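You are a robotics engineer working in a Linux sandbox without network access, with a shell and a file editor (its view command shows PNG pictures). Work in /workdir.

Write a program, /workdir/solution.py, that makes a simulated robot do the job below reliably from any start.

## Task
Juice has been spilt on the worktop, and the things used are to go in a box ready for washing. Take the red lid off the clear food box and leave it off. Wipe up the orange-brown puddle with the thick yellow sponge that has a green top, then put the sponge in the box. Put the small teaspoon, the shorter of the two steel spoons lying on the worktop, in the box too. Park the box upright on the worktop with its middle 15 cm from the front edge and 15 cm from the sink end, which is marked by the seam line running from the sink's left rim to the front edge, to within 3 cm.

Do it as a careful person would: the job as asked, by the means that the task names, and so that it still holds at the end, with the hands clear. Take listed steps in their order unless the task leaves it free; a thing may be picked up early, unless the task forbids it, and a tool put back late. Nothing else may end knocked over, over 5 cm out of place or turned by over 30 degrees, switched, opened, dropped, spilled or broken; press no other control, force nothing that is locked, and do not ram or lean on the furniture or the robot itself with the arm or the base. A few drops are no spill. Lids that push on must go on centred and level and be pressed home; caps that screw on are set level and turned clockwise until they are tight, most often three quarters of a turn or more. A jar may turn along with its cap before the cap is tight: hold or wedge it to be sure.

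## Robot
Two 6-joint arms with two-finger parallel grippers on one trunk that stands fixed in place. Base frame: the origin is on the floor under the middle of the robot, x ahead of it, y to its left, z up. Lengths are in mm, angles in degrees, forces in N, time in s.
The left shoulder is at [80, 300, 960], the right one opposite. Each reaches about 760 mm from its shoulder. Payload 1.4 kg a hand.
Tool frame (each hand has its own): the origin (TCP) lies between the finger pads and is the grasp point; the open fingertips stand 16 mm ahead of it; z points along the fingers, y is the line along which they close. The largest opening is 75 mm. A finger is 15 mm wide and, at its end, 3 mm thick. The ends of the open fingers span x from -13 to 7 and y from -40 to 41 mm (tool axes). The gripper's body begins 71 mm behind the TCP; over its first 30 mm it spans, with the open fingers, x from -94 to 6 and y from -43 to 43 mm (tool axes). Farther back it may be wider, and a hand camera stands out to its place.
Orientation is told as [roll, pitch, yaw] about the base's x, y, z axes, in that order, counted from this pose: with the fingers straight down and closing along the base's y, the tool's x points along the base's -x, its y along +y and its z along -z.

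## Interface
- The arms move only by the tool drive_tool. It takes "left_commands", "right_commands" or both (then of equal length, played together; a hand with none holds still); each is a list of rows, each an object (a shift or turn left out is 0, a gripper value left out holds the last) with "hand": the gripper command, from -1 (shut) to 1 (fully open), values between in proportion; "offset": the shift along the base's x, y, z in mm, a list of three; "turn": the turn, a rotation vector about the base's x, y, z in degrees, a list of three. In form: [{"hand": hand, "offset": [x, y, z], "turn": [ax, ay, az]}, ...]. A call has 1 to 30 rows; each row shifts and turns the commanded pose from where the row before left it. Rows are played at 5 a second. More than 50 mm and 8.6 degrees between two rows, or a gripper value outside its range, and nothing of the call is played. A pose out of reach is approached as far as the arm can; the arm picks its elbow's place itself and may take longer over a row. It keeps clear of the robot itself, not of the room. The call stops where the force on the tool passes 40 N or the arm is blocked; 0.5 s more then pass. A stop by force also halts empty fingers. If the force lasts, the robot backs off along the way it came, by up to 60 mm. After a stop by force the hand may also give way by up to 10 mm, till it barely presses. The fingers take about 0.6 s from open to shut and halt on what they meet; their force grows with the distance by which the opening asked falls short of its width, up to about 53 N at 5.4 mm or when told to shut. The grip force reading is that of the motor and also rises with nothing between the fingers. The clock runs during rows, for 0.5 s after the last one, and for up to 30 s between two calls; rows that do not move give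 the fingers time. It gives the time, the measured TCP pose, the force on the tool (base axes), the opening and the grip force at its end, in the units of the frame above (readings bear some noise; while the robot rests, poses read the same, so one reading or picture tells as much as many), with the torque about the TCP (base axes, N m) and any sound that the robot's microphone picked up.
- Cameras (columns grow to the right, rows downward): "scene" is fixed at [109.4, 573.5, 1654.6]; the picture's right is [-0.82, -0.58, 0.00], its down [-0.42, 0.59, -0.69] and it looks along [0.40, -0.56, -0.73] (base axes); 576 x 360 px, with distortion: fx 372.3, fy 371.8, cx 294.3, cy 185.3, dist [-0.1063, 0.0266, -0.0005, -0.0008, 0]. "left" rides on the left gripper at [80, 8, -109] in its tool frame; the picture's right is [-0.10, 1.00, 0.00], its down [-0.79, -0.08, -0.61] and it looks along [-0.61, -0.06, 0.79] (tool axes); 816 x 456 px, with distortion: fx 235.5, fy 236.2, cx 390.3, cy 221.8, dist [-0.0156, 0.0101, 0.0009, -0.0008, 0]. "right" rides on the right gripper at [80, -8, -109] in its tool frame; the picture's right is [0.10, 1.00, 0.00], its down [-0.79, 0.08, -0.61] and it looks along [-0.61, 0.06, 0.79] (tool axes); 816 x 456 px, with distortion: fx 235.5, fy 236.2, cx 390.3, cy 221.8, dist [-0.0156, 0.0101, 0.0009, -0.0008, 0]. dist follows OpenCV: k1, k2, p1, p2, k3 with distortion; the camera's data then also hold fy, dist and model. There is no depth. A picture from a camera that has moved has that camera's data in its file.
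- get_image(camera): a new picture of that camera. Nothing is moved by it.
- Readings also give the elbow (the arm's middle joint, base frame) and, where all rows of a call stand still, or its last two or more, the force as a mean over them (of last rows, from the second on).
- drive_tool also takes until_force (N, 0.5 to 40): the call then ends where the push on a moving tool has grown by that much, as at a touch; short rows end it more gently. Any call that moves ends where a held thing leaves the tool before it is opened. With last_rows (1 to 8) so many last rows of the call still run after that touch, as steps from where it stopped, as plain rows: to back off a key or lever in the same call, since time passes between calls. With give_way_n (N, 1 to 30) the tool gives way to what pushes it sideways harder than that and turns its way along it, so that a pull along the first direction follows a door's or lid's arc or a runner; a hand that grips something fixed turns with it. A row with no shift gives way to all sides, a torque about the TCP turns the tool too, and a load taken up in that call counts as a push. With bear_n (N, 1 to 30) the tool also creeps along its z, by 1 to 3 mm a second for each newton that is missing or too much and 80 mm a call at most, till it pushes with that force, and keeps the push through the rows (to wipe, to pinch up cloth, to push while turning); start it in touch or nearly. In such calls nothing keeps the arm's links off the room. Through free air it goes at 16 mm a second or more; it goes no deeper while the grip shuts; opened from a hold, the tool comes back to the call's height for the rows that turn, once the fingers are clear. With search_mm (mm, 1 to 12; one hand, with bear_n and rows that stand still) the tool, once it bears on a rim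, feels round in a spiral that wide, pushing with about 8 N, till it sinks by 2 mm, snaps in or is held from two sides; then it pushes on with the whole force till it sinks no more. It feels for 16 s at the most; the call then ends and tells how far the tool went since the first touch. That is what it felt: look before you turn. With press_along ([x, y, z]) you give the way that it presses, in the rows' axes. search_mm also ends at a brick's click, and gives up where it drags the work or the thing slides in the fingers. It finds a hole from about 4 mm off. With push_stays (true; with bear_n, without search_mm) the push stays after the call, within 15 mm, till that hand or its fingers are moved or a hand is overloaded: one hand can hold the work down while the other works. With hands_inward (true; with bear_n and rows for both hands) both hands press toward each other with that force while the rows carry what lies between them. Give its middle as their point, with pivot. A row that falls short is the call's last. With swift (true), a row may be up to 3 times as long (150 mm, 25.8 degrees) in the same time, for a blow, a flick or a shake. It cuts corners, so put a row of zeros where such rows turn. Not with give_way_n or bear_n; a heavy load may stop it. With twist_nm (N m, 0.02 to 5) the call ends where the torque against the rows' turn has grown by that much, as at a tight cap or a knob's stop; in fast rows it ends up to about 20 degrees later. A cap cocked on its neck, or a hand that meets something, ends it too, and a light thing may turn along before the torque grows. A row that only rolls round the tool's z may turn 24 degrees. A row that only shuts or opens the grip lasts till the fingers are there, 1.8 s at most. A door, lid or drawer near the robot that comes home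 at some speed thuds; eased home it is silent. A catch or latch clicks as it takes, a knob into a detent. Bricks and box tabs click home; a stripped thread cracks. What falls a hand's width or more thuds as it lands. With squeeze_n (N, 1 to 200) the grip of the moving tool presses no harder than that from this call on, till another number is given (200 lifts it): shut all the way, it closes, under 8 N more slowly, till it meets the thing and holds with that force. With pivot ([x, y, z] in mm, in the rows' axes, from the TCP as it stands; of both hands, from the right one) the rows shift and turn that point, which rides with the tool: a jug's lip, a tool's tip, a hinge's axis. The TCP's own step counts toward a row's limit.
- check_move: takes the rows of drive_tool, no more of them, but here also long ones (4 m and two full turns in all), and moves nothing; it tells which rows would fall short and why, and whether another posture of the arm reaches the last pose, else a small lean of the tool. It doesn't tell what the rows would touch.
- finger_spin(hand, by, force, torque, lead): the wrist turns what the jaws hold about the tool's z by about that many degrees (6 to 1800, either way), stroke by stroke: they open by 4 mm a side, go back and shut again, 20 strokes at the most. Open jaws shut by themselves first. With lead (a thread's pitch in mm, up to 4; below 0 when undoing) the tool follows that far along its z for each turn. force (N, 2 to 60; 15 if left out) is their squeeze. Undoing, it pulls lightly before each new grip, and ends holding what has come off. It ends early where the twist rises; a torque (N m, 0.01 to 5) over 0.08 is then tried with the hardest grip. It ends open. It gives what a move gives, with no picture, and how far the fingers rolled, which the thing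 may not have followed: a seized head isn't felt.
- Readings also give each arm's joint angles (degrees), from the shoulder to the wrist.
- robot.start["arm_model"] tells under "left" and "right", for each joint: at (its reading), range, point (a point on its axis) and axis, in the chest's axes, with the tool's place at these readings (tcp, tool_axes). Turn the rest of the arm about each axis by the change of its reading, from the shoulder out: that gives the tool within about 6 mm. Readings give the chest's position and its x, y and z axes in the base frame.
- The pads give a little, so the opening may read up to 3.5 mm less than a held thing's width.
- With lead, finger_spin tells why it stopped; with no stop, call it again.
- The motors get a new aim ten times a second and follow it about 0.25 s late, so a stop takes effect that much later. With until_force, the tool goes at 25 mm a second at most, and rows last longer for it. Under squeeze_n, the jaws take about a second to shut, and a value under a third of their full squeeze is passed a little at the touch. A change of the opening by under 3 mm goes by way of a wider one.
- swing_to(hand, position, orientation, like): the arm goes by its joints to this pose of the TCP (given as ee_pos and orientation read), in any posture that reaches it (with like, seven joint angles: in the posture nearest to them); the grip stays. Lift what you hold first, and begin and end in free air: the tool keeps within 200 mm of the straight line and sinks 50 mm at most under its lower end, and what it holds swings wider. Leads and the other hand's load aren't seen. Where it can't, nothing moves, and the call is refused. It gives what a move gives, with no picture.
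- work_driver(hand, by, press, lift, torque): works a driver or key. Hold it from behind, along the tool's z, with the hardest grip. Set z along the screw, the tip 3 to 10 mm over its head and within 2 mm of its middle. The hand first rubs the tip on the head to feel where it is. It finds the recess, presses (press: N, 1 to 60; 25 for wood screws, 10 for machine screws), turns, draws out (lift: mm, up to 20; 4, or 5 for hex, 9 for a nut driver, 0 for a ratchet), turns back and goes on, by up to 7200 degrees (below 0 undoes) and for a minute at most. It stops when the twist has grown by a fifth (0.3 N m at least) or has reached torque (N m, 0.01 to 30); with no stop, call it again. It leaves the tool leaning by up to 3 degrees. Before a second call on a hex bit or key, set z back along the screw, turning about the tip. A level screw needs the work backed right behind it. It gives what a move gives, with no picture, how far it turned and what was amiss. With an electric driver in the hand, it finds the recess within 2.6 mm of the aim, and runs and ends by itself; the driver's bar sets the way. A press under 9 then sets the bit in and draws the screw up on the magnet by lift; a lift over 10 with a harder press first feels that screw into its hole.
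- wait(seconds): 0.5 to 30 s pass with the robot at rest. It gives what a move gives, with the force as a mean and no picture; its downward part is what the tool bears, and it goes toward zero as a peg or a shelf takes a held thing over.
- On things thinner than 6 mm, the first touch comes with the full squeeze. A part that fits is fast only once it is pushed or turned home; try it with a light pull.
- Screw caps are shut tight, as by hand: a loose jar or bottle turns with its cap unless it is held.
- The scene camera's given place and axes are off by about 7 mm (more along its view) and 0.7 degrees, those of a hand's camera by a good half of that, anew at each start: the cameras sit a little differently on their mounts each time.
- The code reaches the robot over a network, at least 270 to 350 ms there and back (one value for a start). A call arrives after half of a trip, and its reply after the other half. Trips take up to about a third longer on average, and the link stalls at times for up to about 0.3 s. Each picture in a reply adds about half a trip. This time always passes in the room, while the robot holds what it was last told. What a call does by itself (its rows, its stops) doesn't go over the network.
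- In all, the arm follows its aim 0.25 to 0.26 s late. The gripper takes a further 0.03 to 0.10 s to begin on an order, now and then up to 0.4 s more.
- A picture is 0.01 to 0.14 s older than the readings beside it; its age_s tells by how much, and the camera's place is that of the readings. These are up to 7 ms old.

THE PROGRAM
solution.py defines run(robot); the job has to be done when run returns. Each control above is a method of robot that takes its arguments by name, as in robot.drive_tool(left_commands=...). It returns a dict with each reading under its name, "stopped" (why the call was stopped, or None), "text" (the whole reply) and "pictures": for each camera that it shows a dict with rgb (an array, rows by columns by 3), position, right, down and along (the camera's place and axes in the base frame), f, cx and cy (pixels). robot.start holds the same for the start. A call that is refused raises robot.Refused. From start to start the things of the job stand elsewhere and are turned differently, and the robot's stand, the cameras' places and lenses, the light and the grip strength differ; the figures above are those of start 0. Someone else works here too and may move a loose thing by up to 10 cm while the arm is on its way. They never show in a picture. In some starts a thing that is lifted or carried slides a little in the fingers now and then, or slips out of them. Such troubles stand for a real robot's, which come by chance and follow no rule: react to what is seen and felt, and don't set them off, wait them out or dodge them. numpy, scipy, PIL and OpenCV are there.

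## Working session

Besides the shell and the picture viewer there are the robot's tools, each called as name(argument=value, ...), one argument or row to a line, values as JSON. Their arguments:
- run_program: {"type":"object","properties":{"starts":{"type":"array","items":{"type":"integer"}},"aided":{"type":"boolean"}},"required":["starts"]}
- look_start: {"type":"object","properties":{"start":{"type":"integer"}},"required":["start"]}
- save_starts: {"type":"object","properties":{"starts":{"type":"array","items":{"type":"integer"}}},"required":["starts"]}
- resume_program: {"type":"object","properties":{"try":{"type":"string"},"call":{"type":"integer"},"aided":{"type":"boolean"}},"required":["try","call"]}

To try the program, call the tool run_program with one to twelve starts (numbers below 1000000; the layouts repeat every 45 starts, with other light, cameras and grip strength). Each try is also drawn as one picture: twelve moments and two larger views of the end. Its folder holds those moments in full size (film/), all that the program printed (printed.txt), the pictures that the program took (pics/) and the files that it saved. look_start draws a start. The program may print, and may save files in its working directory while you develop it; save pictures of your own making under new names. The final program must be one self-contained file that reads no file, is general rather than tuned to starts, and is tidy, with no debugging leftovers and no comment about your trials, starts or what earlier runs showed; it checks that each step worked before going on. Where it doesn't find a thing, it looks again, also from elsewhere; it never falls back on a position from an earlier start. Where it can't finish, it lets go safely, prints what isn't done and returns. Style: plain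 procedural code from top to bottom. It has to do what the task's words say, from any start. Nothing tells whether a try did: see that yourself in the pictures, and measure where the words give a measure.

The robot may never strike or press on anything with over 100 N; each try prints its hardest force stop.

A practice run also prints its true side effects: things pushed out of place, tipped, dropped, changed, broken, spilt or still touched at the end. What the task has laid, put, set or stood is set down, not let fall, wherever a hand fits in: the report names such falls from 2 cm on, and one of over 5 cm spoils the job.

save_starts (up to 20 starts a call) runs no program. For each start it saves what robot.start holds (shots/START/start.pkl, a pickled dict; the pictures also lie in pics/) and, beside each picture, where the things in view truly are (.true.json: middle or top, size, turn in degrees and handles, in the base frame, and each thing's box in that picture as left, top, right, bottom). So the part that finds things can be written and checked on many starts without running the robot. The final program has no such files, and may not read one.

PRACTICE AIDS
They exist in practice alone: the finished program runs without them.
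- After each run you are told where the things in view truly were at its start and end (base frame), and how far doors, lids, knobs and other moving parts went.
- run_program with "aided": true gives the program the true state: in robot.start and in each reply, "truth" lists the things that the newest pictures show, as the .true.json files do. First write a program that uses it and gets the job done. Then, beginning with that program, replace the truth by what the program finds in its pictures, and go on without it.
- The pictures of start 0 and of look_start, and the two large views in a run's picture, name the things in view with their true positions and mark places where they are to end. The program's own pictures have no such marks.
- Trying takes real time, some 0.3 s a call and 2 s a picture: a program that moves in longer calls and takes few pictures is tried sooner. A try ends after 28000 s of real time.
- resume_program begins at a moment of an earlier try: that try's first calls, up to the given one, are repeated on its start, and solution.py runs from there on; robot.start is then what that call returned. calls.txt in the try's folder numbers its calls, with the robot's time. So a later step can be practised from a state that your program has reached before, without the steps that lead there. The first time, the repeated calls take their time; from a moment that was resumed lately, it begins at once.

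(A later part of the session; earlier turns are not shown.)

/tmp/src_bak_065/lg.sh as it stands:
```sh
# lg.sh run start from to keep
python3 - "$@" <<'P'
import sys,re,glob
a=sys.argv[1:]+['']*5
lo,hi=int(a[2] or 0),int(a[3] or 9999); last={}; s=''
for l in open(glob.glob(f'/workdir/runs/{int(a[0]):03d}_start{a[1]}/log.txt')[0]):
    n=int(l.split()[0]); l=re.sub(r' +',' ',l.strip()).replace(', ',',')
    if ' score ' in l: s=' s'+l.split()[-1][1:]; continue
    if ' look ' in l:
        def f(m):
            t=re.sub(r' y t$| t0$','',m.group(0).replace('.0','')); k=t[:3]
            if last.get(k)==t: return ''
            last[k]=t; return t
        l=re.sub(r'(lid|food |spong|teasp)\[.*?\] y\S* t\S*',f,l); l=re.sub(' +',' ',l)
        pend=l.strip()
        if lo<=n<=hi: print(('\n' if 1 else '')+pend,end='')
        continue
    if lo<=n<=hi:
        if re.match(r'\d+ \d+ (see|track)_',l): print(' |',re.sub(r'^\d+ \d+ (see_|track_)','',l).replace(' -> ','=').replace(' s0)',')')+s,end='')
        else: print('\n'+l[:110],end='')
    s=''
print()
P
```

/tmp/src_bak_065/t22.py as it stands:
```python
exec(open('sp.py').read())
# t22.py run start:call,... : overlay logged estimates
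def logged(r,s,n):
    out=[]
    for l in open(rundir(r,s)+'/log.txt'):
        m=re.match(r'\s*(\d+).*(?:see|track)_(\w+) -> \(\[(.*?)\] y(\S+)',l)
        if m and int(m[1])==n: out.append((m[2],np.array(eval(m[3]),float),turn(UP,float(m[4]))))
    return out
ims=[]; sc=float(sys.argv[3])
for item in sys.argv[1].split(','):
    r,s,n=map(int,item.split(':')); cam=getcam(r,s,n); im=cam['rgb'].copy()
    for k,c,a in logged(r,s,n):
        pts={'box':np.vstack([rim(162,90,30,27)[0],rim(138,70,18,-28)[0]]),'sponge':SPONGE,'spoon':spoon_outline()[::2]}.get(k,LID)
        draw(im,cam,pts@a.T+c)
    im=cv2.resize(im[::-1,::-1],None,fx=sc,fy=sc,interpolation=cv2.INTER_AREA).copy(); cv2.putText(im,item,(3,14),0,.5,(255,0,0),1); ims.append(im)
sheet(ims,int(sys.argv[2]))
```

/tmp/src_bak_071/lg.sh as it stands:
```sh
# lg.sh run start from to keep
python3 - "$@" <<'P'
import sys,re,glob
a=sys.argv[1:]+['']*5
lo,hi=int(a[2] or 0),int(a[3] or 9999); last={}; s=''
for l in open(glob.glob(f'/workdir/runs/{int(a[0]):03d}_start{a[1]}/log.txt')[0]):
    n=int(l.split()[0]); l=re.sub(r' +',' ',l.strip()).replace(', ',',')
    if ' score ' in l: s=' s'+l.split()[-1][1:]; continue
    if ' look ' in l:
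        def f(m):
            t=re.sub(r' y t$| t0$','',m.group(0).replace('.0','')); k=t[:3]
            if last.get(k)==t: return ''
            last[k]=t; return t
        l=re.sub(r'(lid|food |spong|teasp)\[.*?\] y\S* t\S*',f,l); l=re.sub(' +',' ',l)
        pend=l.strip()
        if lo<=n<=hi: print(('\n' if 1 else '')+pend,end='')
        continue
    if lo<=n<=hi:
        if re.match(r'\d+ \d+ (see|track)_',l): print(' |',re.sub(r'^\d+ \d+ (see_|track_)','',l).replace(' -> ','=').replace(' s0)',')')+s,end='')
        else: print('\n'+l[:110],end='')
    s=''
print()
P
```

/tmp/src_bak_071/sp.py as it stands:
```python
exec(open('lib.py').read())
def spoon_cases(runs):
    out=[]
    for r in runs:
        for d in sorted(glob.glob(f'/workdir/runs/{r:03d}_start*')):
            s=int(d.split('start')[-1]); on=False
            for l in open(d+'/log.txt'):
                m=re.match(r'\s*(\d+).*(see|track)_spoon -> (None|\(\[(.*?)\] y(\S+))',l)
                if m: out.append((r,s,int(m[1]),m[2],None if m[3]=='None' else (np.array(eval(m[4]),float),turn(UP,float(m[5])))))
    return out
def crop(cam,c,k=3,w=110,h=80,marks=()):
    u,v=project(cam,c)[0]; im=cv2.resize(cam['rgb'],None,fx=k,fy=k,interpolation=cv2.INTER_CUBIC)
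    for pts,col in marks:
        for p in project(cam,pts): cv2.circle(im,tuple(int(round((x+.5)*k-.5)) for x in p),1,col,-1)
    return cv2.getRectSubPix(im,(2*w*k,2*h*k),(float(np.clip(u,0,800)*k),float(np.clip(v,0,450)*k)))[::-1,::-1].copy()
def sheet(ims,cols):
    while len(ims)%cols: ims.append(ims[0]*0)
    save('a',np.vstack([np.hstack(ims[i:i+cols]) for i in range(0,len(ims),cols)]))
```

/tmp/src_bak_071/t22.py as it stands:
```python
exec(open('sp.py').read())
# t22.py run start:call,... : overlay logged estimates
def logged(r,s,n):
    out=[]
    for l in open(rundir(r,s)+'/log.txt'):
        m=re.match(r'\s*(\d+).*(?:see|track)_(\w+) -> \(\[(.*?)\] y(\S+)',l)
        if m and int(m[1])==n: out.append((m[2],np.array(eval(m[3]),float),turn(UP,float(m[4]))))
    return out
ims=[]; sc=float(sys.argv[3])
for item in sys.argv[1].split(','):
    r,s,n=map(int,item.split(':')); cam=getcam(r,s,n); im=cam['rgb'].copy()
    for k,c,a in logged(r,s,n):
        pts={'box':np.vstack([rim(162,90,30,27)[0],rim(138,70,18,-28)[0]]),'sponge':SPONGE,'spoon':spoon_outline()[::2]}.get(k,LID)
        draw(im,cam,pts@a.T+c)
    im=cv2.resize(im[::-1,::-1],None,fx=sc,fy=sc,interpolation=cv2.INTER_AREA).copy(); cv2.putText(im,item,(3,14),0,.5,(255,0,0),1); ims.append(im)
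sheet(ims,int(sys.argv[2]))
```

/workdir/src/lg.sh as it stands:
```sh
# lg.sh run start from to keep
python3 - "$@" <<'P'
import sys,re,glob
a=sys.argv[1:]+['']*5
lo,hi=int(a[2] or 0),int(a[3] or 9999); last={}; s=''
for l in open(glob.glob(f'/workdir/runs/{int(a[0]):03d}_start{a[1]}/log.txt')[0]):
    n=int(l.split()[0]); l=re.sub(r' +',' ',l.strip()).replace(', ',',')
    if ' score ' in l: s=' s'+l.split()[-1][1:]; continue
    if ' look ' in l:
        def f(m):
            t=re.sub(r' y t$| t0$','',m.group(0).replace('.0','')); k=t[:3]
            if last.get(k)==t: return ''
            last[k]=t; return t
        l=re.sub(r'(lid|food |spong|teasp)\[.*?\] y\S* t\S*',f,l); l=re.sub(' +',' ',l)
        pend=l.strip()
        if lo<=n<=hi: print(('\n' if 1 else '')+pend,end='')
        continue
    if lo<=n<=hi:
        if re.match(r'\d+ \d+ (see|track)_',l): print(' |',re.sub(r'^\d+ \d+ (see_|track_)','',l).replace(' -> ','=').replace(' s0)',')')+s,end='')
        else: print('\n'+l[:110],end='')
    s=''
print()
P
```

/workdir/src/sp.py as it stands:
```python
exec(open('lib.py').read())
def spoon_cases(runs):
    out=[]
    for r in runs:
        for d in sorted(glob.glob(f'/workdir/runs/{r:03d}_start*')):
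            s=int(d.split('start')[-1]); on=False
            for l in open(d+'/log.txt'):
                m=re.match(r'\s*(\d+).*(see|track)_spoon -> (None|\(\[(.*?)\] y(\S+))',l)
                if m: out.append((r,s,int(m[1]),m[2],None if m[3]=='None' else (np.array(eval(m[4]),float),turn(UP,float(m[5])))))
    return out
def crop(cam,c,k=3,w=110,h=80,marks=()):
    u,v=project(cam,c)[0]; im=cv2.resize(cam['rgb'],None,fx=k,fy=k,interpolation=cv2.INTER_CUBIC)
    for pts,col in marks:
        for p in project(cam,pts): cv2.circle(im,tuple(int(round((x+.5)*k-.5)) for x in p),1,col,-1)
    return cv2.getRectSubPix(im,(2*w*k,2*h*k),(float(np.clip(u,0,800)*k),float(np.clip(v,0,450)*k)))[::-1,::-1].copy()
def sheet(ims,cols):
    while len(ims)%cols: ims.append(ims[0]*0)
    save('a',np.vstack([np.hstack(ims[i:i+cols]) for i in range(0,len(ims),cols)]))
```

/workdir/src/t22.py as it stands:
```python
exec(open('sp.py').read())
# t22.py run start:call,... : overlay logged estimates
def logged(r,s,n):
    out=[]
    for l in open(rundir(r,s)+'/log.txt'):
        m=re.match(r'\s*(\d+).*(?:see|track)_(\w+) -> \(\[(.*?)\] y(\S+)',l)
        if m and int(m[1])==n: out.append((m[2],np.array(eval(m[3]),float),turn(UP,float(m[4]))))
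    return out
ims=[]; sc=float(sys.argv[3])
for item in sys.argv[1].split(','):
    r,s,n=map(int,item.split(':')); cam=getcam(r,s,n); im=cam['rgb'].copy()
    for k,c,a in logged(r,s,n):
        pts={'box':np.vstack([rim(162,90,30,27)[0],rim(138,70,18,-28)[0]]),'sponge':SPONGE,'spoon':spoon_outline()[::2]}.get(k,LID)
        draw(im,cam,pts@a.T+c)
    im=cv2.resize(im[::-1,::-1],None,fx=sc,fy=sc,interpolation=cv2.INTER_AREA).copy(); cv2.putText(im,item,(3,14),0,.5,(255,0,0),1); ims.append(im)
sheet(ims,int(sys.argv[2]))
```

run_program(
  starts=[121,105,114,131,135,137,142,143,144,147,152,156],
  aided=true,
)

```text
start 121: the program ran to its end; ended at 464 s after 273 calls; force stops 0; side effects: none; picture: runs/078_start121/film.png
truly, at the start (base frame, mm): food box middle [570.0, 50.0, 930.0], turned 0.0 degrees; sponge middle [656.0, -117.0, 916.0]; teaspoon middle [676.0, 253.0, 907.0], turned -75.0 degrees; worktop top [710.0, 520.0, 900.0], turned -90.0 degrees; scouring pad middle [480.0, 400.0, 905.0]; top kitchen drawer middle [572.0, 85.0, 777.0], slid to 0.0 (shut 0.0, open 475.0); lid middle [570.0, 50.0, 959.0], turned 0.0 degrees; second kitchen drawer middle [572.0, 85.0, 634.0], slid to 0.0 (shut 0.0, open 475.0)
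truly, at the end (base frame, mm): food box middle [487.0, -120.0, 930.0], turned 10.0 degrees; sponge middle [494.0, -119.0, 920.0]; teaspoon middle [483.0, -128.0, 941.0], turned -8.0 degrees; worktop top [710.0, 520.0, 900.0], turned -90.0 degrees; scouring pad middle [480.0, 400.0, 905.0]; lid middle [435.0, 550.0, 913.0], turned -3.0 degrees; mug middle [460.0, 684.0, 954.0], turned -90.0 degrees; plain spoon middle [706.0, 442.0, 905.0], turned -2.0 degrees; side plate middle [710.0, 600.0, 910.0], turned -60.0 degrees
truly, parts that move: top kitchen drawer slides from 0 (shut) to 475 (open) mm: 0 at the start, 0 to 0 on the way, 0 at the end; second kitchen drawer slides from 0 (shut) to 475 (open) mm: 0 at the start, 0 to 0 on the way, 0 at the end; right pan cupboard door turns from 0 (shut) to 108 (open) degrees: 0 at the start, 0 to 0 on the way, 0 at the end; spray bottle trigger turns from 0 (shut) to 20 (open) degrees: -0 at the start, -0 to -0 on the way, -0 at the end

start 105: the program ran to its end; ended at 463 s after 276 calls; force stops 0; side effects: none; picture: runs/078_start105/film.png
truly, at the start (base frame, mm): food box middle [520.0, 50.0, 930.0], turned 0.0 degrees; sponge middle [622.0, -83.0, 916.0]; teaspoon middle [684.0, 160.0, 907.0], turned 0.0 degrees; worktop top [660.0, 520.0, 900.0], turned -90.0 degrees; scouring pad middle [430.0, 400.0, 905.0]; lid middle [520.0, 50.0, 959.0], turned 0.0 degrees; top kitchen drawer middle [522.0, 85.0, 777.0], slid to 0.0 (shut 0.0, open 475.0); mug middle [410.0, 684.0, 954.0], turned -90.0 degrees; plain spoon middle [656.0, 442.0, 905.0], turned -2.0 degrees
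truly, at the end (base frame, mm): food box middle [439.0, -123.0, 930.0], turned 10.0 degrees; sponge middle [440.0, -122.0, 920.0]; teaspoon middle [437.0, -120.0, 941.0], turned 11.0 degrees; worktop top [660.0, 520.0, 900.0], turned -90.0 degrees; scouring pad middle [424.0, 388.0, 905.0]; lid middle [451.0, 569.0, 913.0], turned -6.0 degrees; mug middle [410.0, 684.0, 954.0], turned -90.0 degrees; plain spoon middle [656.0, 442.0, 905.0], turned -2.0 degrees; side plate middle [660.0, 600.0, 910.0], turned -60.0 degrees; patterned fork middle [739.0, -411.0, 833.0], turned 47.0 degrees; slim teaspoon middle [731.0, -374.0, 826.0], turned 1.0 degrees; small whisk middle [763.0, -428.0, 845.0], turned 84.0 degrees; slim teaspoon middle [732.0, -383.0, 826.0], turned 12.0 degrees; bowl middle [741.0, -565.0, 882.0], turned -90.0 degrees
truly, parts that move: top kitchen drawer slides from 0 (shut) to 475 (open) mm: 0 at the start, 0 to 0 on the way, 0 at the end; second kitchen drawer slides from 0 (shut) to 475 (open) mm: 0 at the start, 0 to 0 on the way, 0 at the end; spray bottle trigger turns from 0 (shut) to 20 (open) degrees: -0 at the start, -0 to -0 on the way, -0 at the end

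start 114: the program ran to its end; ended at 288 s after 158 calls; force stops 0; side effects: food box tipped; sponge was laid on the spill, not wiped over it; picture: runs/078_start114/film.png
truly, at the start (base frame, mm): food box middle [620.0, 50.0, 930.0], turned 0.0 degrees; sponge middle [706.0, -76.0, 916.0]; teaspoon middle [683.0, 273.0, 907.0], turned -115.0 degrees; worktop top [760.0, 520.0, 900.0], turned -90.0 degrees; scouring pad middle [530.0, 400.0, 905.0]; top kitchen drawer middle [622.0, 85.0, 777.0], slid to 0.0 (shut 0.0, open 475.0); lid middle [620.0, 50.0, 959.0], turned 0.0 degrees
truly, at the end (base frame, mm): food box middle [533.0, 553.0, 942.0], turned -13.0 degrees; sponge middle [706.0, -76.0, 916.0]; teaspoon middle [683.0, 273.0, 907.0], turned -115.0 degrees; worktop top [760.0, 520.0, 900.0], turned -90.0 degrees; lid middle [526.0, 524.0, 949.0], turned -14.0 degrees; scouring pad middle [530.0, 401.0, 905.0]; plain spoon middle [756.0, 442.0, 905.0], turned -2.0 degrees
truly, parts that move: top kitchen drawer slides from 0 (shut) to 475 (open) mm: 0 at the start, 0 to 0 on the way, 0 at the end; second kitchen drawer slides from 0 (shut) to 475 (open) mm: 0 at the start, 0 to 0 on the way, 0 at the end; right pan cupboard door turns from 0 (shut) to 108 (open) degrees: 0 at the start, 0 to 0 on the way, 0 at the end
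Stopped: the box was not found
Not done: wipe up the puddle; put the sponge in the box; put the teaspoon in the box; park the box

start 131: the program ran to its end; ended at 433 s after 258 calls; force stops 0; side effects: none; picture: runs/078_start131/film.png
truly, at the start (base frame, mm): food box middle [570.0, 50.0, 930.0], turned 0.0 degrees; sponge middle [703.0, -26.0, 916.0]; teaspoon middle [499.0, 164.0, 907.0], turned 175.0 degrees; worktop top [710.0, 520.0, 900.0], turned -90.0 degrees; scouring pad middle [480.0, 400.0, 905.0]; top kitchen drawer middle [572.0, 85.0, 777.0], slid to 0.0 (shut 0.0, open 475.0); lid middle [570.0, 50.0, 959.0], turned 0.0 degrees; second kitchen drawer middle [572.0, 85.0, 634.0], slid to 0.0 (shut 0.0, open 475.0)
truly, at the end (base frame, mm): food box middle [485.0, -119.0, 930.0], turned 10.0 degrees; sponge middle [480.0, -119.0, 920.0]; teaspoon middle [484.0, -117.0, 942.0], turned -167.0 degrees; worktop top [710.0, 520.0, 900.0], turned -90.0 degrees; scouring pad middle [465.0, 381.0, 905.0]; lid middle [483.0, 550.0, 913.0], turned -4.0 degrees; mug middle [460.0, 684.0, 954.0], turned -90.0 degrees; plain spoon middle [706.0, 442.0, 905.0], turned -2.0 degrees; side plate middle [710.0, 600.0, 910.0], turned -60.0 degrees
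truly, parts that move: top kitchen drawer slides from 0 (shut) to 475 (open) mm: 0 at the start, 0 to 0 on the way, 0 at the end; second kitchen drawer slides from 0 (shut) to 475 (open) mm: 0 at the start, 0 to 0 on the way, 0 at the end; spray bottle trigger turns from 0 (shut) to 20 (open) degrees: -0 at the start, -0 to -0 on the way, -0 at the end; third kitchen drawer slides from 0 (shut) to 475 (open) mm: 0 at the start, 0 to 0 on the way, 0 at the end

start 135: the program ran to its end; ended at 479 s after 274 calls; force stops 0; side effects: none; picture: runs/078_start135/film.png
truly, at the start (base frame, mm): food box middle [620.0, 50.0, 930.0], turned 0.0 degrees; sponge middle [670.0, -160.0, 916.0]; teaspoon middle [616.0, 291.0, 907.0], turned 78.0 degrees; worktop top [760.0, 520.0, 900.0], turned -90.0 degrees; scouring pad middle [530.0, 400.0, 905.0]; top kitchen drawer middle [622.0, 85.0, 777.0], slid to 0.0 (shut 0.0, open 475.0); lid middle [620.0, 50.0, 959.0], turned 0.0 degrees; mug middle [510.0, 684.0, 954.0], turned -90.0 degrees
truly, at the end (base frame, mm): food box middle [537.0, -120.0, 930.0], turned 9.0 degrees; sponge middle [537.0, -122.0, 920.0]; teaspoon middle [531.0, -114.0, 942.0], turned 27.0 degrees; worktop top [760.0, 520.0, 900.0], turned -90.0 degrees; scouring pad middle [530.0, 400.0, 905.0]; lid middle [492.0, 550.0, 913.0], turned -5.0 degrees; mug middle [510.0, 684.0, 954.0], turned -90.0 degrees; plain spoon middle [756.0, 442.0, 905.0], turned -2.0 degrees
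truly, parts that move: top kitchen drawer slides from 0 (shut) to 475 (open) mm: 0 at the start, 0 to 0 on the way, 0 at the end; second kitchen drawer slides from 0 (shut) to 475 (open) mm: 0 at the start, 0 to 0 on the way, 0 at the end

start 137: the program ran to its end; ended at 435 s after 254 calls; force stops 0; side effects: none; picture: runs/078_start137/film.png
truly, at the start (base frame, mm): food box middle [570.0, 50.0, 930.0], turned 0.0 degrees; sponge middle [618.0, -191.0, 916.0]; teaspoon middle [692.0, 163.0, 907.0], turned -21.0 degrees; worktop top [710.0, 520.0, 900.0], turned -90.0 degrees; scouring pad middle [480.0, 400.0, 905.0]; top kitchen drawer middle [572.0, 85.0, 777.0], slid to 0.0 (shut 0.0, open 475.0); lid middle [570.0, 50.0, 959.0], turned 0.0 degrees; second kitchen drawer middle [572.0, 85.0, 634.0], slid to 0.0 (shut 0.0, open 475.0)
truly, at the end (base frame, mm): food box middle [490.0, -117.0, 930.0], turned 10.0 degrees; sponge middle [488.0, -117.0, 920.0]; teaspoon middle [490.0, -115.0, 942.0], turned 10.0 degrees; plain spoon middle [706.0, 442.0, 905.0], turned -2.0 degrees
truly, parts that move: top kitchen drawer slides from 0 (shut) to 475 (open) mm: 0 at the start, 0 to 0 on the way, 0 at the end; second kitchen drawer slides from 0 (shut) to 475 (open) mm: 0 at the start, 0 to 0 on the way, 0 at the end; spray bottle trigger turns from 0 (shut) to 20 (open) degrees: -0 at the start, -0 to -0 on the way, -0 at the end; third kitchen drawer slides from 0 (shut) to 475 (open) mm: 0 at the start, 0 to 0 on the way, 0 at the end

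start 142: the program ran to its end; ended at 401 s after 238 calls; force stops 0; side effects: none; picture: runs/078_start142/film.png
truly, at the start (base frame, mm): food box middle [520.0, 0.0, 930.0], turned 0.0 degrees; sponge middle [586.0, -131.0, 916.0]; teaspoon middle [678.0, 160.0, 907.0], turned -77.0 degrees; worktop top [660.0, 470.0, 900.0], turned -90.0 degrees; scouring pad middle [430.0, 350.0, 905.0]; mug middle [410.0, 634.0, 954.0], turned -90.0 degrees; lid middle [520.0, 0.0, 959.0], turned 0.0 degrees; plain spoon middle [656.0, 392.0, 905.0], turned -2.0 degrees; top kitchen drawer middle [522.0, 35.0, 777.0], slid to 0.0 (shut 0.0, open 475.0)
truly, at the end (base frame, mm): food box middle [439.0, -171.0, 930.0], turned 10.0 degrees; sponge middle [447.0, -171.0, 920.0]; teaspoon middle [437.0, -174.0, 941.0], turned 9.0 degrees; worktop top [660.0, 470.0, 900.0], turned -90.0 degrees; lid middle [409.0, 491.0, 913.0], turned -2.0 degrees; scouring pad middle [430.0, 350.0, 905.0]; mug middle [410.0, 634.0, 954.0], turned -90.0 degrees; plain spoon middle [656.0, 392.0, 905.0], turned -2.0 degrees; side plate middle [660.0, 550.0, 910.0], turned -60.0 degrees; slim teaspoon middle [731.0, -424.0, 826.0], turned 1.0 degrees; patterned fork middle [739.0, -461.0, 833.0], turned 47.0 degrees; slim teaspoon middle [732.0, -433.0, 826.0], turned 12.0 degrees; small whisk middle [763.0, -478.0, 845.0], turned 84.0 degrees
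truly, parts that move: top kitchen drawer slides from 0 (shut) to 475 (open) mm: 0 at the start, 0 to 0 on the way, 0 at the end; second kitchen drawer slides from 0 (shut) to 475 (open) mm: 0 at the start, 0 to 0 on the way, 0 at the end; spray bottle trigger turns from 0 (shut) to 20 (open) degrees: -0 at the start, -0 to -0 on the way, -0 at the end

start 143: the program ran to its end; ended at 453 s after 268 calls; force stops 1, the hardest at 40 N; side effects: none; picture: runs/078_start143/film.png
truly, at the start (base frame, mm): food box middle [620.0, 100.0, 930.0], turned 0.0 degrees; sponge middle [756.0, -51.0, 916.0]; teaspoon middle [729.0, 244.0, 907.0], turned 109.0 degrees; worktop top [760.0, 570.0, 900.0], turned -90.0 degrees; scouring pad middle [530.0, 450.0, 905.0]; top kitchen drawer middle [622.0, 135.0, 777.0], slid to 0.0 (shut 0.0, open 475.0); lid middle [620.0, 100.0, 959.0], turned 0.0 degrees; second kitchen drawer middle [622.0, 135.0, 634.0], slid to 0.0 (shut 0.0, open 475.0)
truly, at the end (base frame, mm): food box middle [543.0, -72.0, 930.0], turned 10.0 degrees; sponge middle [550.0, -70.0, 920.0]; teaspoon middle [543.0, -58.0, 942.0], turned -177.0 degrees; worktop top [760.0, 570.0, 900.0], turned -90.0 degrees; scouring pad middle [530.0, 450.0, 905.0]; lid middle [500.0, 602.0, 913.0], turned -4.0 degrees; mug middle [510.0, 734.0, 954.0], turned -90.0 degrees; plain spoon middle [756.0, 492.0, 905.0], turned -2.0 degrees
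truly, parts that move: top kitchen drawer slides from 0 (shut) to 475 (open) mm: 0 at the start, 0 to 0 on the way, 0 at the end; second kitchen drawer slides from 0 (shut) to 475 (open) mm: 0 at the start, 0 to 0 on the way, 0 at the end; right pan cupboard door turns from 0 (shut) to 108 (open) degrees: 0 at the start, 0 to 0 on the way, 0 at the end; spray bottle trigger turns from 0 (shut) to 20 (open) degrees: -0 at the start, -0 to -0 on the way, -0 at the end; third kitchen drawer slides from 0 (shut) to 475 (open) mm: 0 at the start, 0 to 0 on the way, 0 at the end

start 144: the program ran to its end; ended at 425 s after 261 calls; force stops 0; side effects: none; picture: runs/078_start144/film.png
truly, at the start (base frame, mm): food box middle [520.0, 0.0, 930.0], turned 0.0 degrees; sponge middle [569.0, -199.0, 916.0]; teaspoon middle [615.0, 189.0, 907.0], turned 46.0 degrees; worktop top [660.0, 470.0, 900.0], turned -90.0 degrees; scouring pad middle [430.0, 350.0, 905.0]; mug middle [410.0, 634.0, 954.0], turned -90.0 degrees; lid middle [520.0, 0.0, 959.0], turned 0.0 degrees; plain spoon middle [656.0, 392.0, 905.0], turned -2.0 degrees; top kitchen drawer middle [522.0, 35.0, 777.0], slid to 0.0 (shut 0.0, open 475.0)
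truly, at the end (base frame, mm): food box middle [442.0, 10.0, 930.0], turned 16.0 degrees; sponge middle [441.0, 9.0, 920.0]; teaspoon middle [670.0, 186.0, 907.0], turned 49.0 degrees; worktop top [660.0, 470.0, 900.0], turned -90.0 degrees; lid middle [397.0, 494.0, 913.0], turned -4.0 degrees; scouring pad middle [430.0, 350.0, 905.0]; mug middle [410.0, 634.0, 954.0], turned -90.0 degrees; plain spoon middle [656.0, 392.0, 905.0], turned -2.0 degrees; side plate middle [660.0, 550.0, 910.0], turned -60.0 degrees; slim teaspoon middle [731.0, -424.0, 826.0], turned 1.0 degrees; patterned fork middle [739.0, -461.0, 833.0], turned 47.0 degrees; slim teaspoon middle [732.0, -433.0, 826.0], turned 12.0 degrees; small whisk middle [763.0, -478.0, 845.0], turned 84.0 degrees
truly, parts that move: top kitchen drawer slides from 0 (shut) to 475 (open) mm: 0 at the start, 0 to 0 on the way, 0 at the end; second kitchen drawer slides from 0 (shut) to 475 (open) mm: 0 at the start, 0 to 0 on the way, 0 at the end; right pan cupboard door turns from 0 (shut) to 108 (open) degrees: 0 at the start, 0 to 0 on the way, 0 at the end; spray bottle trigger turns from 0 (shut) to 20 (open) degrees: -0 at the start, -0 to -0 on the way, -0 at the end
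Stopped: the teaspoon could not be picked up
Not done: put the teaspoon in the box; park the box

start 147: the program ran to its end; ended at 430 s after 249 calls; force stops 0; side effects: none; picture: runs/078_start147/film.png
truly, at the start (base frame, mm): food box middle [520.0, 0.0, 930.0], turned 0.0 degrees; sponge middle [648.0, -183.0, 916.0]; teaspoon middle [685.0, 124.0, 907.0], turned -12.0 degrees; worktop top [660.0, 470.0, 900.0], turned -90.0 degrees; scouring pad middle [430.0, 350.0, 905.0]; mug middle [410.0, 634.0, 954.0], turned -90.0 degrees; lid middle [520.0, 0.0, 959.0], turned 0.0 degrees; plain spoon middle [656.0, 392.0, 905.0], turned -2.0 degrees; top kitchen drawer middle [522.0, 35.0, 777.0], slid to 0.0 (shut 0.0, open 475.0)
truly, at the end (base frame, mm): food box middle [442.0, -170.0, 930.0], turned 10.0 degrees; sponge middle [441.0, -169.0, 920.0]; teaspoon middle [442.0, -172.0, 941.0], turned 7.0 degrees; worktop top [660.0, 470.0, 900.0], turned -90.0 degrees; lid middle [407.0, 492.0, 913.0], turned -2.0 degrees; scouring pad middle [430.0, 350.0, 905.0]; mug middle [410.0, 634.0, 954.0], turned -90.0 degrees; plain spoon middle [656.0, 392.0, 905.0], turned -2.0 degrees; side plate middle [660.0, 550.0, 910.0], turned -60.0 degrees; slim teaspoon middle [731.0, -424.0, 826.0], turned 1.0 degrees; patterned fork middle [739.0, -461.0, 833.0], turned 47.0 degrees; slim teaspoon middle [732.0, -433.0, 826.0], turned 12.0 degrees; small whisk middle [763.0, -478.0, 845.0], turned 84.0 degrees
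truly, parts that move: top kitchen drawer slides from 0 (shut) to 475 (open) mm: 0 at the start, 0 to 0 on the way, 0 at the end; second kitchen drawer slides from 0 (shut) to 475 (open) mm: 0 at the start, 0 to 0 on the way, 0 at the end; spray bottle trigger turns from 0 (shut) to 20 (open) degrees: -0 at the start, -0 to -0 on the way, -0 at the end

start 152: the program ran to its end; ended at 402 s after 248 calls; force stops 0; side effects: none; picture: runs/078_start152/film.png
truly, at the start (base frame, mm): food box middle [620.0, 0.0, 930.0], turned 0.0 degrees; sponge middle [699.0, -251.0, 916.0]; teaspoon middle [652.0, 223.0, 907.0], turned 146.0 degrees; worktop top [760.0, 470.0, 900.0], turned -90.0 degrees; scouring pad middle [530.0, 350.0, 905.0]; mug middle [510.0, 634.0, 954.0], turned -90.0 degrees; top kitchen drawer middle [622.0, 35.0, 777.0], slid to 0.0 (shut 0.0, open 475.0); lid middle [620.0, 0.0, 959.0], turned 0.0 degrees
truly, at the end (base frame, mm): food box middle [541.0, -170.0, 930.0], turned 10.0 degrees; sponge middle [544.0, -171.0, 920.0]; teaspoon middle [541.0, -173.0, 942.0], turned -174.0 degrees; worktop top [760.0, 470.0, 900.0], turned -90.0 degrees; lid middle [483.0, 490.0, 913.0], turned -4.0 degrees; scouring pad middle [530.0, 350.0, 905.0]; mug middle [510.0, 634.0, 954.0], turned -90.0 degrees; side plate middle [760.0, 550.0, 910.0], turned -60.0 degrees; plain spoon middle [756.0, 392.0, 905.0], turned -2.0 degrees
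truly, parts that move: top kitchen drawer slides from 0 (shut) to 475 (open) mm: 0 at the start, 0 to 0 on the way, 0 at the end; second kitchen drawer slides from 0 (shut) to 475 (open) mm: 0 at the start, 0 to 0 on the way, 0 at the end; right pan cupboard door turns from 0 (shut) to 108 (open) degrees: 0 at the start, 0 to 0 on the way, 0 at the end

start 156: the program ran to its end; ended at 425 s after 250 calls; force stops 0; side effects: none; picture: runs/078_start156/film.png
truly, at the start (base frame, mm): food box middle [570.0, 0.0, 930.0], turned 0.0 degrees; sponge middle [613.0, -165.0, 916.0]; teaspoon middle [645.0, 173.0, 907.0], turned 126.0 degrees; worktop top [710.0, 470.0, 900.0], turned -90.0 degrees; scouring pad middle [480.0, 350.0, 905.0]; lid middle [570.0, 0.0, 959.0], turned 0.0 degrees; mug middle [460.0, 634.0, 954.0], turned -90.0 degrees; top kitchen drawer middle [572.0, 35.0, 777.0], slid to 0.0 (shut 0.0, open 475.0); plain spoon middle [706.0, 392.0, 905.0], turned -2.0 degrees
truly, at the end (base frame, mm): food box middle [491.0, -165.0, 930.0], turned 11.0 degrees; sponge middle [488.0, -166.0, 920.0]; teaspoon middle [495.0, -157.0, 941.0], turned 173.0 degrees; scouring pad middle [480.0, 350.0, 905.0]; plain spoon middle [706.0, 392.0, 905.0], turned -2.0 degrees
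truly, parts that move: top kitchen drawer slides from 0 (shut) to 475 (open) mm: 0 at the start, 0 to 0 on the way, 0 at the end; second kitchen drawer slides from 0 (shut) to 475 (open) mm: 0 at the start, 0 to 0 on the way, 0 at the end; third kitchen drawer slides from 0 (shut) to 475 (open) mm: 0 at the start, 0 to 0 on the way, 0 at the end
```

```bash
cd /workdir/src; python3 sm.py 078 200; python3 t39.py 078; sh lg.sh 078 114 36 140 | cut -c1-190
```

```text
105 459s dragx3 | 6:s-room_for_lid.00 8:s-room_for_lid.67 162:R LEFT 192:R LEFT 196:R LEFT
114 281s pinch_lidx4 shift_lidx2 lay_lid_asidex2 | 79:heard: snap 136:s-lid.50 140:s-box.17 142:s-box.18 144:s-box.15 146:s-box.14 148:s-box.09 150:s-box.17 152:s-box.14 154:s-box.15 156:s-box.14
121 461s dragx3 | 177:R LEFT 181:R LEFT 200:t-spoon.17 204:s-spoon.44 206:s-spoon.37 207:s-spoon.05 208:t-box.04 208:s-spoon 210:s-spoon0.05 212:s-spoon1.38 214:t-box.13
131 429s dragx2 | 160:R LEFT 190:R LEFT 194:R LEFT 207:s-spoon.24
135 475s dragx2 | 11:s-lid.00 162:R LEFT 195:R LEFT
137 431s dragx2 | 147:R LEFT 148:R LEFT 181:R LEFT
142 398s dragx1 | 160:R LEFT 162:R LEFT 165:R LEFT
143 450s dragx3 | 132:sw3 133:R the force on the tool passed its limit 161:R LEFT 162:R LEFT 164:R LEFT 193:R LEFT 197:R LEFT
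144 418s dragx6 | 99:s-lid.00 163:R LEFT 164:R LEFT 193:t-spoon.21 203:t-spoon.21 213:t-spoon.19 227:t-box.00 227:s-spoon.43 229:s-spoon0.17 238:t-spoon.19 248:t-spoon.19 258:t-spoon.18
147 426s dragx1 | 97:L LEFT 109:s-lid.00 136:sw3 171:R LEFT 175:R LEFT 176:R LEFT
152 399s dragx1 | 11:s-lid.00 108:s-lid.93 151:sw3 188:R LEFT
156 422s dragx1 | 107:s-lid.00 140:R LEFT 145:R LEFT 171:R LEFT 172:R LEFT 176:R LEFT 201:t-box.16
78 105 off [-56, -3, 34] dyaw 3 t 11 sep [-1, 110, -5] 110 moves [[-56, -3, 14], [-55, -4, 0]]
78 114 off [1, 1, 31] dyaw 0 t 0 sep [1, 115, -6] 76 moves [[-60, -20, 17], [-55, 19, 24]]
78 114 off [0, 0, 31] dyaw 0 t 0 sep [5, 116, -7] 83 moves [[-58, -15, 11], [-54, 18, 23]]
78 121 off [-58, -2, 34] dyaw 2 t 11 sep [2, 124, -6] 123 moves [[-54, -6, 12], [-56, -5, 2]]
78 131 off [-60, -5, 34] dyaw 4 t 11 sep [-15, 123, 11] 124 moves [[-54, -5, 13], [-56, -6, 4]]
78 135 off [-58, -3, 34] dyaw 2 t 11 sep [-9, 121, 5] 120 moves [[-55, -5, 17], [-53, -4, 3]]
78 137 off [-53, -7, 35] dyaw 3 t 11 sep [8, 118, -14] 116 moves [[-58, -4, 15], [-51, -3, 3]]
78 142 off [-58, -5, 34] dyaw 5 t 11 sep [3, 122, -12] 120 moves [[-57, -6, 18], [-52, -4, 4]]
78 143 off [-52, -6, 35] dyaw 4 t 11 sep [4, 116, -15] 113 moves [[-55, -2, 17], [-51, 0, 3]]
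78 144 off [-56, -1, 32] dyaw 1 t 7 sep [3, 120, -5] 121 moves [[-54, -2, 8], [-55, -3, 7]]
78 147 off [-58, -3, 34] dyaw 2 t 11 sep [2, 123, -6] 123 moves [[-57, -3, 13], [-54, -3, 6]]
78 152 off [-52, 0, 32] dyaw 1 t 7 sep [12, 123, -17] 123 moves [[-53, -4, 13], [-56, -3, 2]]
78 156 off [-60, -7, 34] dyaw 5 t 11 sep [13, 136, -22] 134 moves [[-55, -8, 12], [-55, -5, 4]]

38 58 grip left 0 -> 16.0 f50.4 at [446,20,971]
38 58 pinch_lid -> ([495,53,967] y-29 s0)
39 63 > peel_lid(([495,53,967] y-29 s0))
41 65 look right [463,-5,1067] lid[522,95,951] y-34 t77 food [506,71,945] y-34 t77 | tipped_lid=([521,100,962] y-31 s76) s.97
43 68 look right [490,46,1037] | tipped_lid=([521,103,960] y-33 s76) s.91
46 71 look right [490,54,1014] lid[522,95,951] y-34 t78 food [506,71,945] y-34 t78 | tipped_lid=([520,104,962] y-32 s76) s.93
50 78 !! ['left'] heard: pop
56 92 grip left 50 -> 49.6 f0.2 at [448,23,986]
57 94 pop_lid -> ([495,53,967] y-29 s0)
57 94 > shift_lid(([495,53,967] y-29 s0))
61 102 look left [548,153,1021] lid[504,57,961] y-33 food [504,56,930] y-33 | lid=([495,55,970] y-34) s.99
64 106 look left [544,128,975] | lid=([497,52,970] y-34) s.91
68 112 look right [432,-41,1027] | lid=([503,63,970] y-34) s.00
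71 115 look right [456,-9,982] | lid=([505,62,971] y-34 s1) s.00
75 120 look left [535,104,974] lid[506,57,961] y-34 food [506,57,930] y-34
76 120 look right [470,9,980]
76 120 SQUEEZED
79 129 !! ['left'] heard: snap
81 132 shift_lid -> ([459,92,974] y-34 s0)
82 135 > lay_lid_aside(([459,92,974] y-34 s0),([502,555,913] y0 s0))
82 135 > pinch_lid(([459,92,974] y-34 s0),([-40,-49,2] y127 s80),8,track_askew_lid)
86 143 look left [329,35,1036] food [505,57,930] y-34 | lid=([495,50,966] y-34) s.00
89 148 look left [380,99,1030] | lid=([504,49,964] y-34 s1) s.98
89 148 > shift_lid(([504,49,964] y-34 s0))
93 156 look left [570,142,1016] | lid=([497,54,969] y-35) s.99
96 160 look left [545,127,973] | lid=([500,53,970] y-34) s.88
100 166 look right [437,-40,1026] | lid=([504,64,969] y-34) s.98
103 169 look right [454,-7,981] | lid=([504,64,970] y-34 s1) s.00
111 184 shift_lid -> ([458,95,973] y-34 s0)
112 187 > lay_lid_aside(([458,95,973] y-34 s0),([502,555,913] y0 s0))
112 187 > pinch_lid(([458,95,973] y-34 s0),([-40,-49,2] y127 s80),8,track_askew_lid)
116 195 look left [327,40,1032] lid[434,59,961] y-34 food [434,59,930] y-34 | lid=([424,53,965] y-34 s1) s.99
119 198 look left [325,10,973] | lid=([424,55,966] y-35) s.98
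122 201 look left [342,25,968] | lid=([425,57,966] y-35) s.98
124 207 grip left 0 -> 18.0 f10.7 at [364,40,971]
124 207 pinch_lid -> ([425,57,966] y-35 s0)
126 211 grip left 0 -> 15.5 f49.9 at [364,40,1013]
130 221 grip left 0 -> 18.4 f6.6 at [471,510,978]
131 222 grip left 26 -> 26.9 f2.2 at [470,510,975]
136 233 look left [442,502,1050] lid[526,524,949] y-14 t77 food [533,553,942] y-13 t77 | lid=None s.50
138 237 look left [384,535,1106] | lid=([532,531,950] y-14 s74) s.86
138 237 > put_box(left,([492,63,930] y19 s0),20)
140 243 look left [452,79,1046] | box=None s.17
```

```bash
cd /workdir/src; sh lg.sh 078 144 178 262 | cut -c1-190
```

```text
180 289 look left [578,170,984] teasp[684,181,907] y48 t18 | spoon=([639,157,905] y50) s.29
183 293 look left [623,152,947] teasp[687,181,907] y48 | spoon=([664,167,908] y47) s.38
184 296 grip left 75 -> 74.7 f0.1 at [623,152,950]
187 299 look left [501,210,1064] | box=([444,12,931] y21) s.17 | spoon=([682,182,906] y42) s.57 | spoon=([682,182,906] y42)
187 299 spoon_hold -> None
187 299 > drag(left,([682,182,906] y42 s0),track_spoon,[-7,-20,2],60,[-86,16,0],0)
190 305 look left [636,172,982] | spoon=([696,178,895] y45) s.38
193 309 look left [696,160,931] | spoon=None s.21
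194 312 grip left 75 -> 74.9 f0.1 at [706,158,946]
197 317 look left [516,212,1054] teasp[682,182,907] y49 | box=([444,10,933] y21) s.17 | spoon=([687,177,897] y47) s.55 | spoon=([687,177,897] y47)
197 317 spoon_hold -> None
197 317 > drag(left,([687,177,897] y47 s0),track_spoon,[-6,-21,2],60,[-92,18,0],0)
200 322 look left [647,167,976] | spoon=([688,186,896] y52) s.46
203 326 look left [694,170,934] | spoon=None s.21
204 330 grip left 75 -> 74.9 f0.1 at [702,170,950]
207 335 look left [484,217,1072] teasp[677,183,907] y49 t13 | box=([445,10,931] y20) s.17 | spoon=([672,176,907] y53) s.44 | spoon=([672,176,907] y53)
207 335 spoon_hold -> None
207 335 > drag(left,([672,176,907] y53 s0),track_spoon,[-5,-23,2],60,[-78,16,0],0)
210 341 look left [636,169,987] | spoon=([687,188,897] y51) s.50
213 345 look left [693,172,933] | spoon=None s.19
214 348 grip left 75 -> 74.9 f0.0 at [702,170,948]
217 353 look left [482,216,1071] teasp[675,184,907] y50 t13 | box=([443,13,933] y19) s.18 | spoon=([604,376,909] y-166) s.35 | spoon=([604,376,909] y-166)
217 353 spoon_hold -> ([-5,0,18] y-0 s38)
220 358 look left [577,369,992] | spoon=([587,386,902] y-172) s.28
223 361 look left [585,386,948] | spoon=([551,388,912] y-176) s.26
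224 364 grip left 75 -> 75.0 f0.1 at [585,385,946]
227 367 look left [492,361,1065] | box=None s.00 | spoon=None s.43
229 369 look left [439,427,1114] | box=([436,21,937] y19) s.20 | spoon=None s0.17
230 369 look scene | box=([438,3,934] y15) s.27 | spoon=([661,171,904] y52) s.67 | spoon=([661,171,904] y52)
232 373 look left [370,102,1140] | box=([447,13,935] y15) s.25 | spoon=([681,188,903] y51) s.52 | spoon=([681,188,903] y51)
232 373 spoon_hold -> None
232 373 > drag(left,([681,188,903] y51 s0),track_spoon,[-5,-22,2],60,[-85,15,0],0)
235 379 look left [642,180,981] | spoon=([678,183,903] y51) s.53
238 382 look left [683,166,939] | spoon=None s.19
239 386 grip left 75 -> 74.9 f0.1 at [689,166,949]
242 391 look left [483,224,1067] teasp[672,185,907] y50 t13 | box=([444,9,932] y22) s.17 | spoon=([672,183,903] y49) s.50 | spoon=([672,183,903] y49)
242 391 spoon_hold -> None
242 391 > drag(left,([672,183,903] y49 s0),track_spoon,[-6,-22,2],60,[-77,15,0],0)
245 397 look left [634,173,983] | spoon=([681,188,897] y51) s.53
248 401 look left [685,170,933] | spoon=None s.19
249 404 grip left 75 -> 74.5 f0.1 at [696,169,948]
252 409 look left [484,221,1059] teasp[670,186,907] y49 t13 | box=([444,11,932] y20) s.17 | spoon=([661,180,908] y53) s.47 | spoon=([661,180,908] y53)
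252 409 spoon_hold -> None
252 409 > drag(left,([661,180,908] y53 s0),track_spoon,[-5,-23,2],60,[-66,13,0],0)
255 415 look left [624,172,986] | spoon=([677,188,897] y50) s.50
258 418 look left [683,172,934] | spoon=None s.18
258 418 > let_go()
```

```bash
cd /workdir/src; python3 t22.py 078:144:190,078:144:193,078:144:203,078:144:238,078:114:75,078:114:76 2 0.95; grep -E "^(18[89]|19[0-4]) " ../runs/078_start144/joints.txt | cut -c1-200| sed 's/read.*\] p/p/'; grep -E "^(7[2-9]|8[01]) " ../runs/078_start114/joints.txt | cut -c1-200| sed 's/read.*\] p/p/'
```

```text
188 left rows 13 aim [ -7.   37.4  59.6  38.9  -3.9 -87.7] q [ -6.9  35.5  62.1  37.9  -4.6 -87.2] p [637, 173, 1032] F [-9, 0, -4]
189 left rows 2 aim [ -7.3  37.   70.6  29.2  -3.2 -87.7] q [ -7.   35.7  72.6  28.1  -4.3 -87.2] p [636, 172, 982] F [4, 0, 2]
191 left rows 5 aim [ -8.5  53.3  54.7  28.3  -0.2 -90.7] q [ -8.   52.5  55.8  27.9  -1.  -90.4] p [694, 163, 928] F [-12, 2, -2]
192 left rows 1 aim [ -8.5  53.3  54.7  28.3  -0.2 -90.7] q [ -8.4  52.8  55.   28.1  -0.3 -90.6] p [696, 160, 931] F [-3, 0, 0]
194 left rows 2 aim [ -8.5  53.3  54.7  28.3  -0.2 -90.7] q [ -8.4  52.7  54.   25.7  -0.5 -90.6] p [706, 158, 946] F [4, 0, 2]
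72 right rows 2 aim [ 32.1  20.6  93.2  18.1  19.9 -16.3] q [ 31.9  20.1  93.5  17.4  19.6 -16.5] p [469, 6, 979] F [-5, -4, -2]
73 right rows 1 aim [ 32.1  19.4  94.2  18.1  19.8 -16.4] q [ 31.9  20.   93.6  17.7  19.5 -16.4] p [468, 6, 979] F [6, 3, 2]
74 left rows 5 aim [ -5.5  37.7  92.2  -2.8 -68.2 -54.2] q [ -3.5  38.4  91.1  -4.9 -66.  -54.3] p [535, 104, 974] F [8, 4, 0]
74 right rows 5 aim [ 33.   21.8  90.5  14.4  19.8 -16. ] q [ 32.3  20.9  91.8  18.9  19.  -16.2] p [470, 9, 980] F [-8, -8, -1]
77 left rows 18 aim [ -1.2  29.3 104.5   0.4 -71.7 -47.4] q [ -1.4  27.8 104.3  -1.9 -71.7 -49.1] p [474, 121, 991] F [0, 1, 3]
77 right rows 18 aim [ 40.1  17.2  96.2  12.1  14.1 -11.1] q [ 40.   16.6  95.7  12.4  14.1 -11.4] p [435, 56, 1004] F [1, 0, 2]
78 left rows 3 aim [  0.4  29.4 103.1  -0.3 -68.5 -47.2] q [  0.1  28.7 102.7  -0.8 -69.2 -47.8] p [489, 134, 986] F [4, 1, 0]
78 right rows 3 aim [ 39.3  15.8  97.   17.4  13.4 -11.1] q [ 39.6  16.   96.5  15.5  13.6 -11.1] p [428, 44, 995] F [3, 3, 1]
79 left rows 2 aim [  3.5  32.8  93.9  10.5 -71.9 -40.8] q [  3.4  31.8  94.    9.3 -71.5 -41.4] p [509, 159, 997] F [2, 0, 1]
80 right rows 2 aim [ 38.1   9.1 103.5  17.2  15.  -12.3] q [ 38.3   9.8 103.   17.2  14.8 -12.1] p [407, 17, 995] F [4, 4, 1]
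81 right rows 4 aim [ 36.    0.3 100.7  28.5  16.8 -13.8] q [ 36.4   1.2 101.   28.2  16.1 -13.4] p [385, -16, 1045] F [-1, 0, -4]
```

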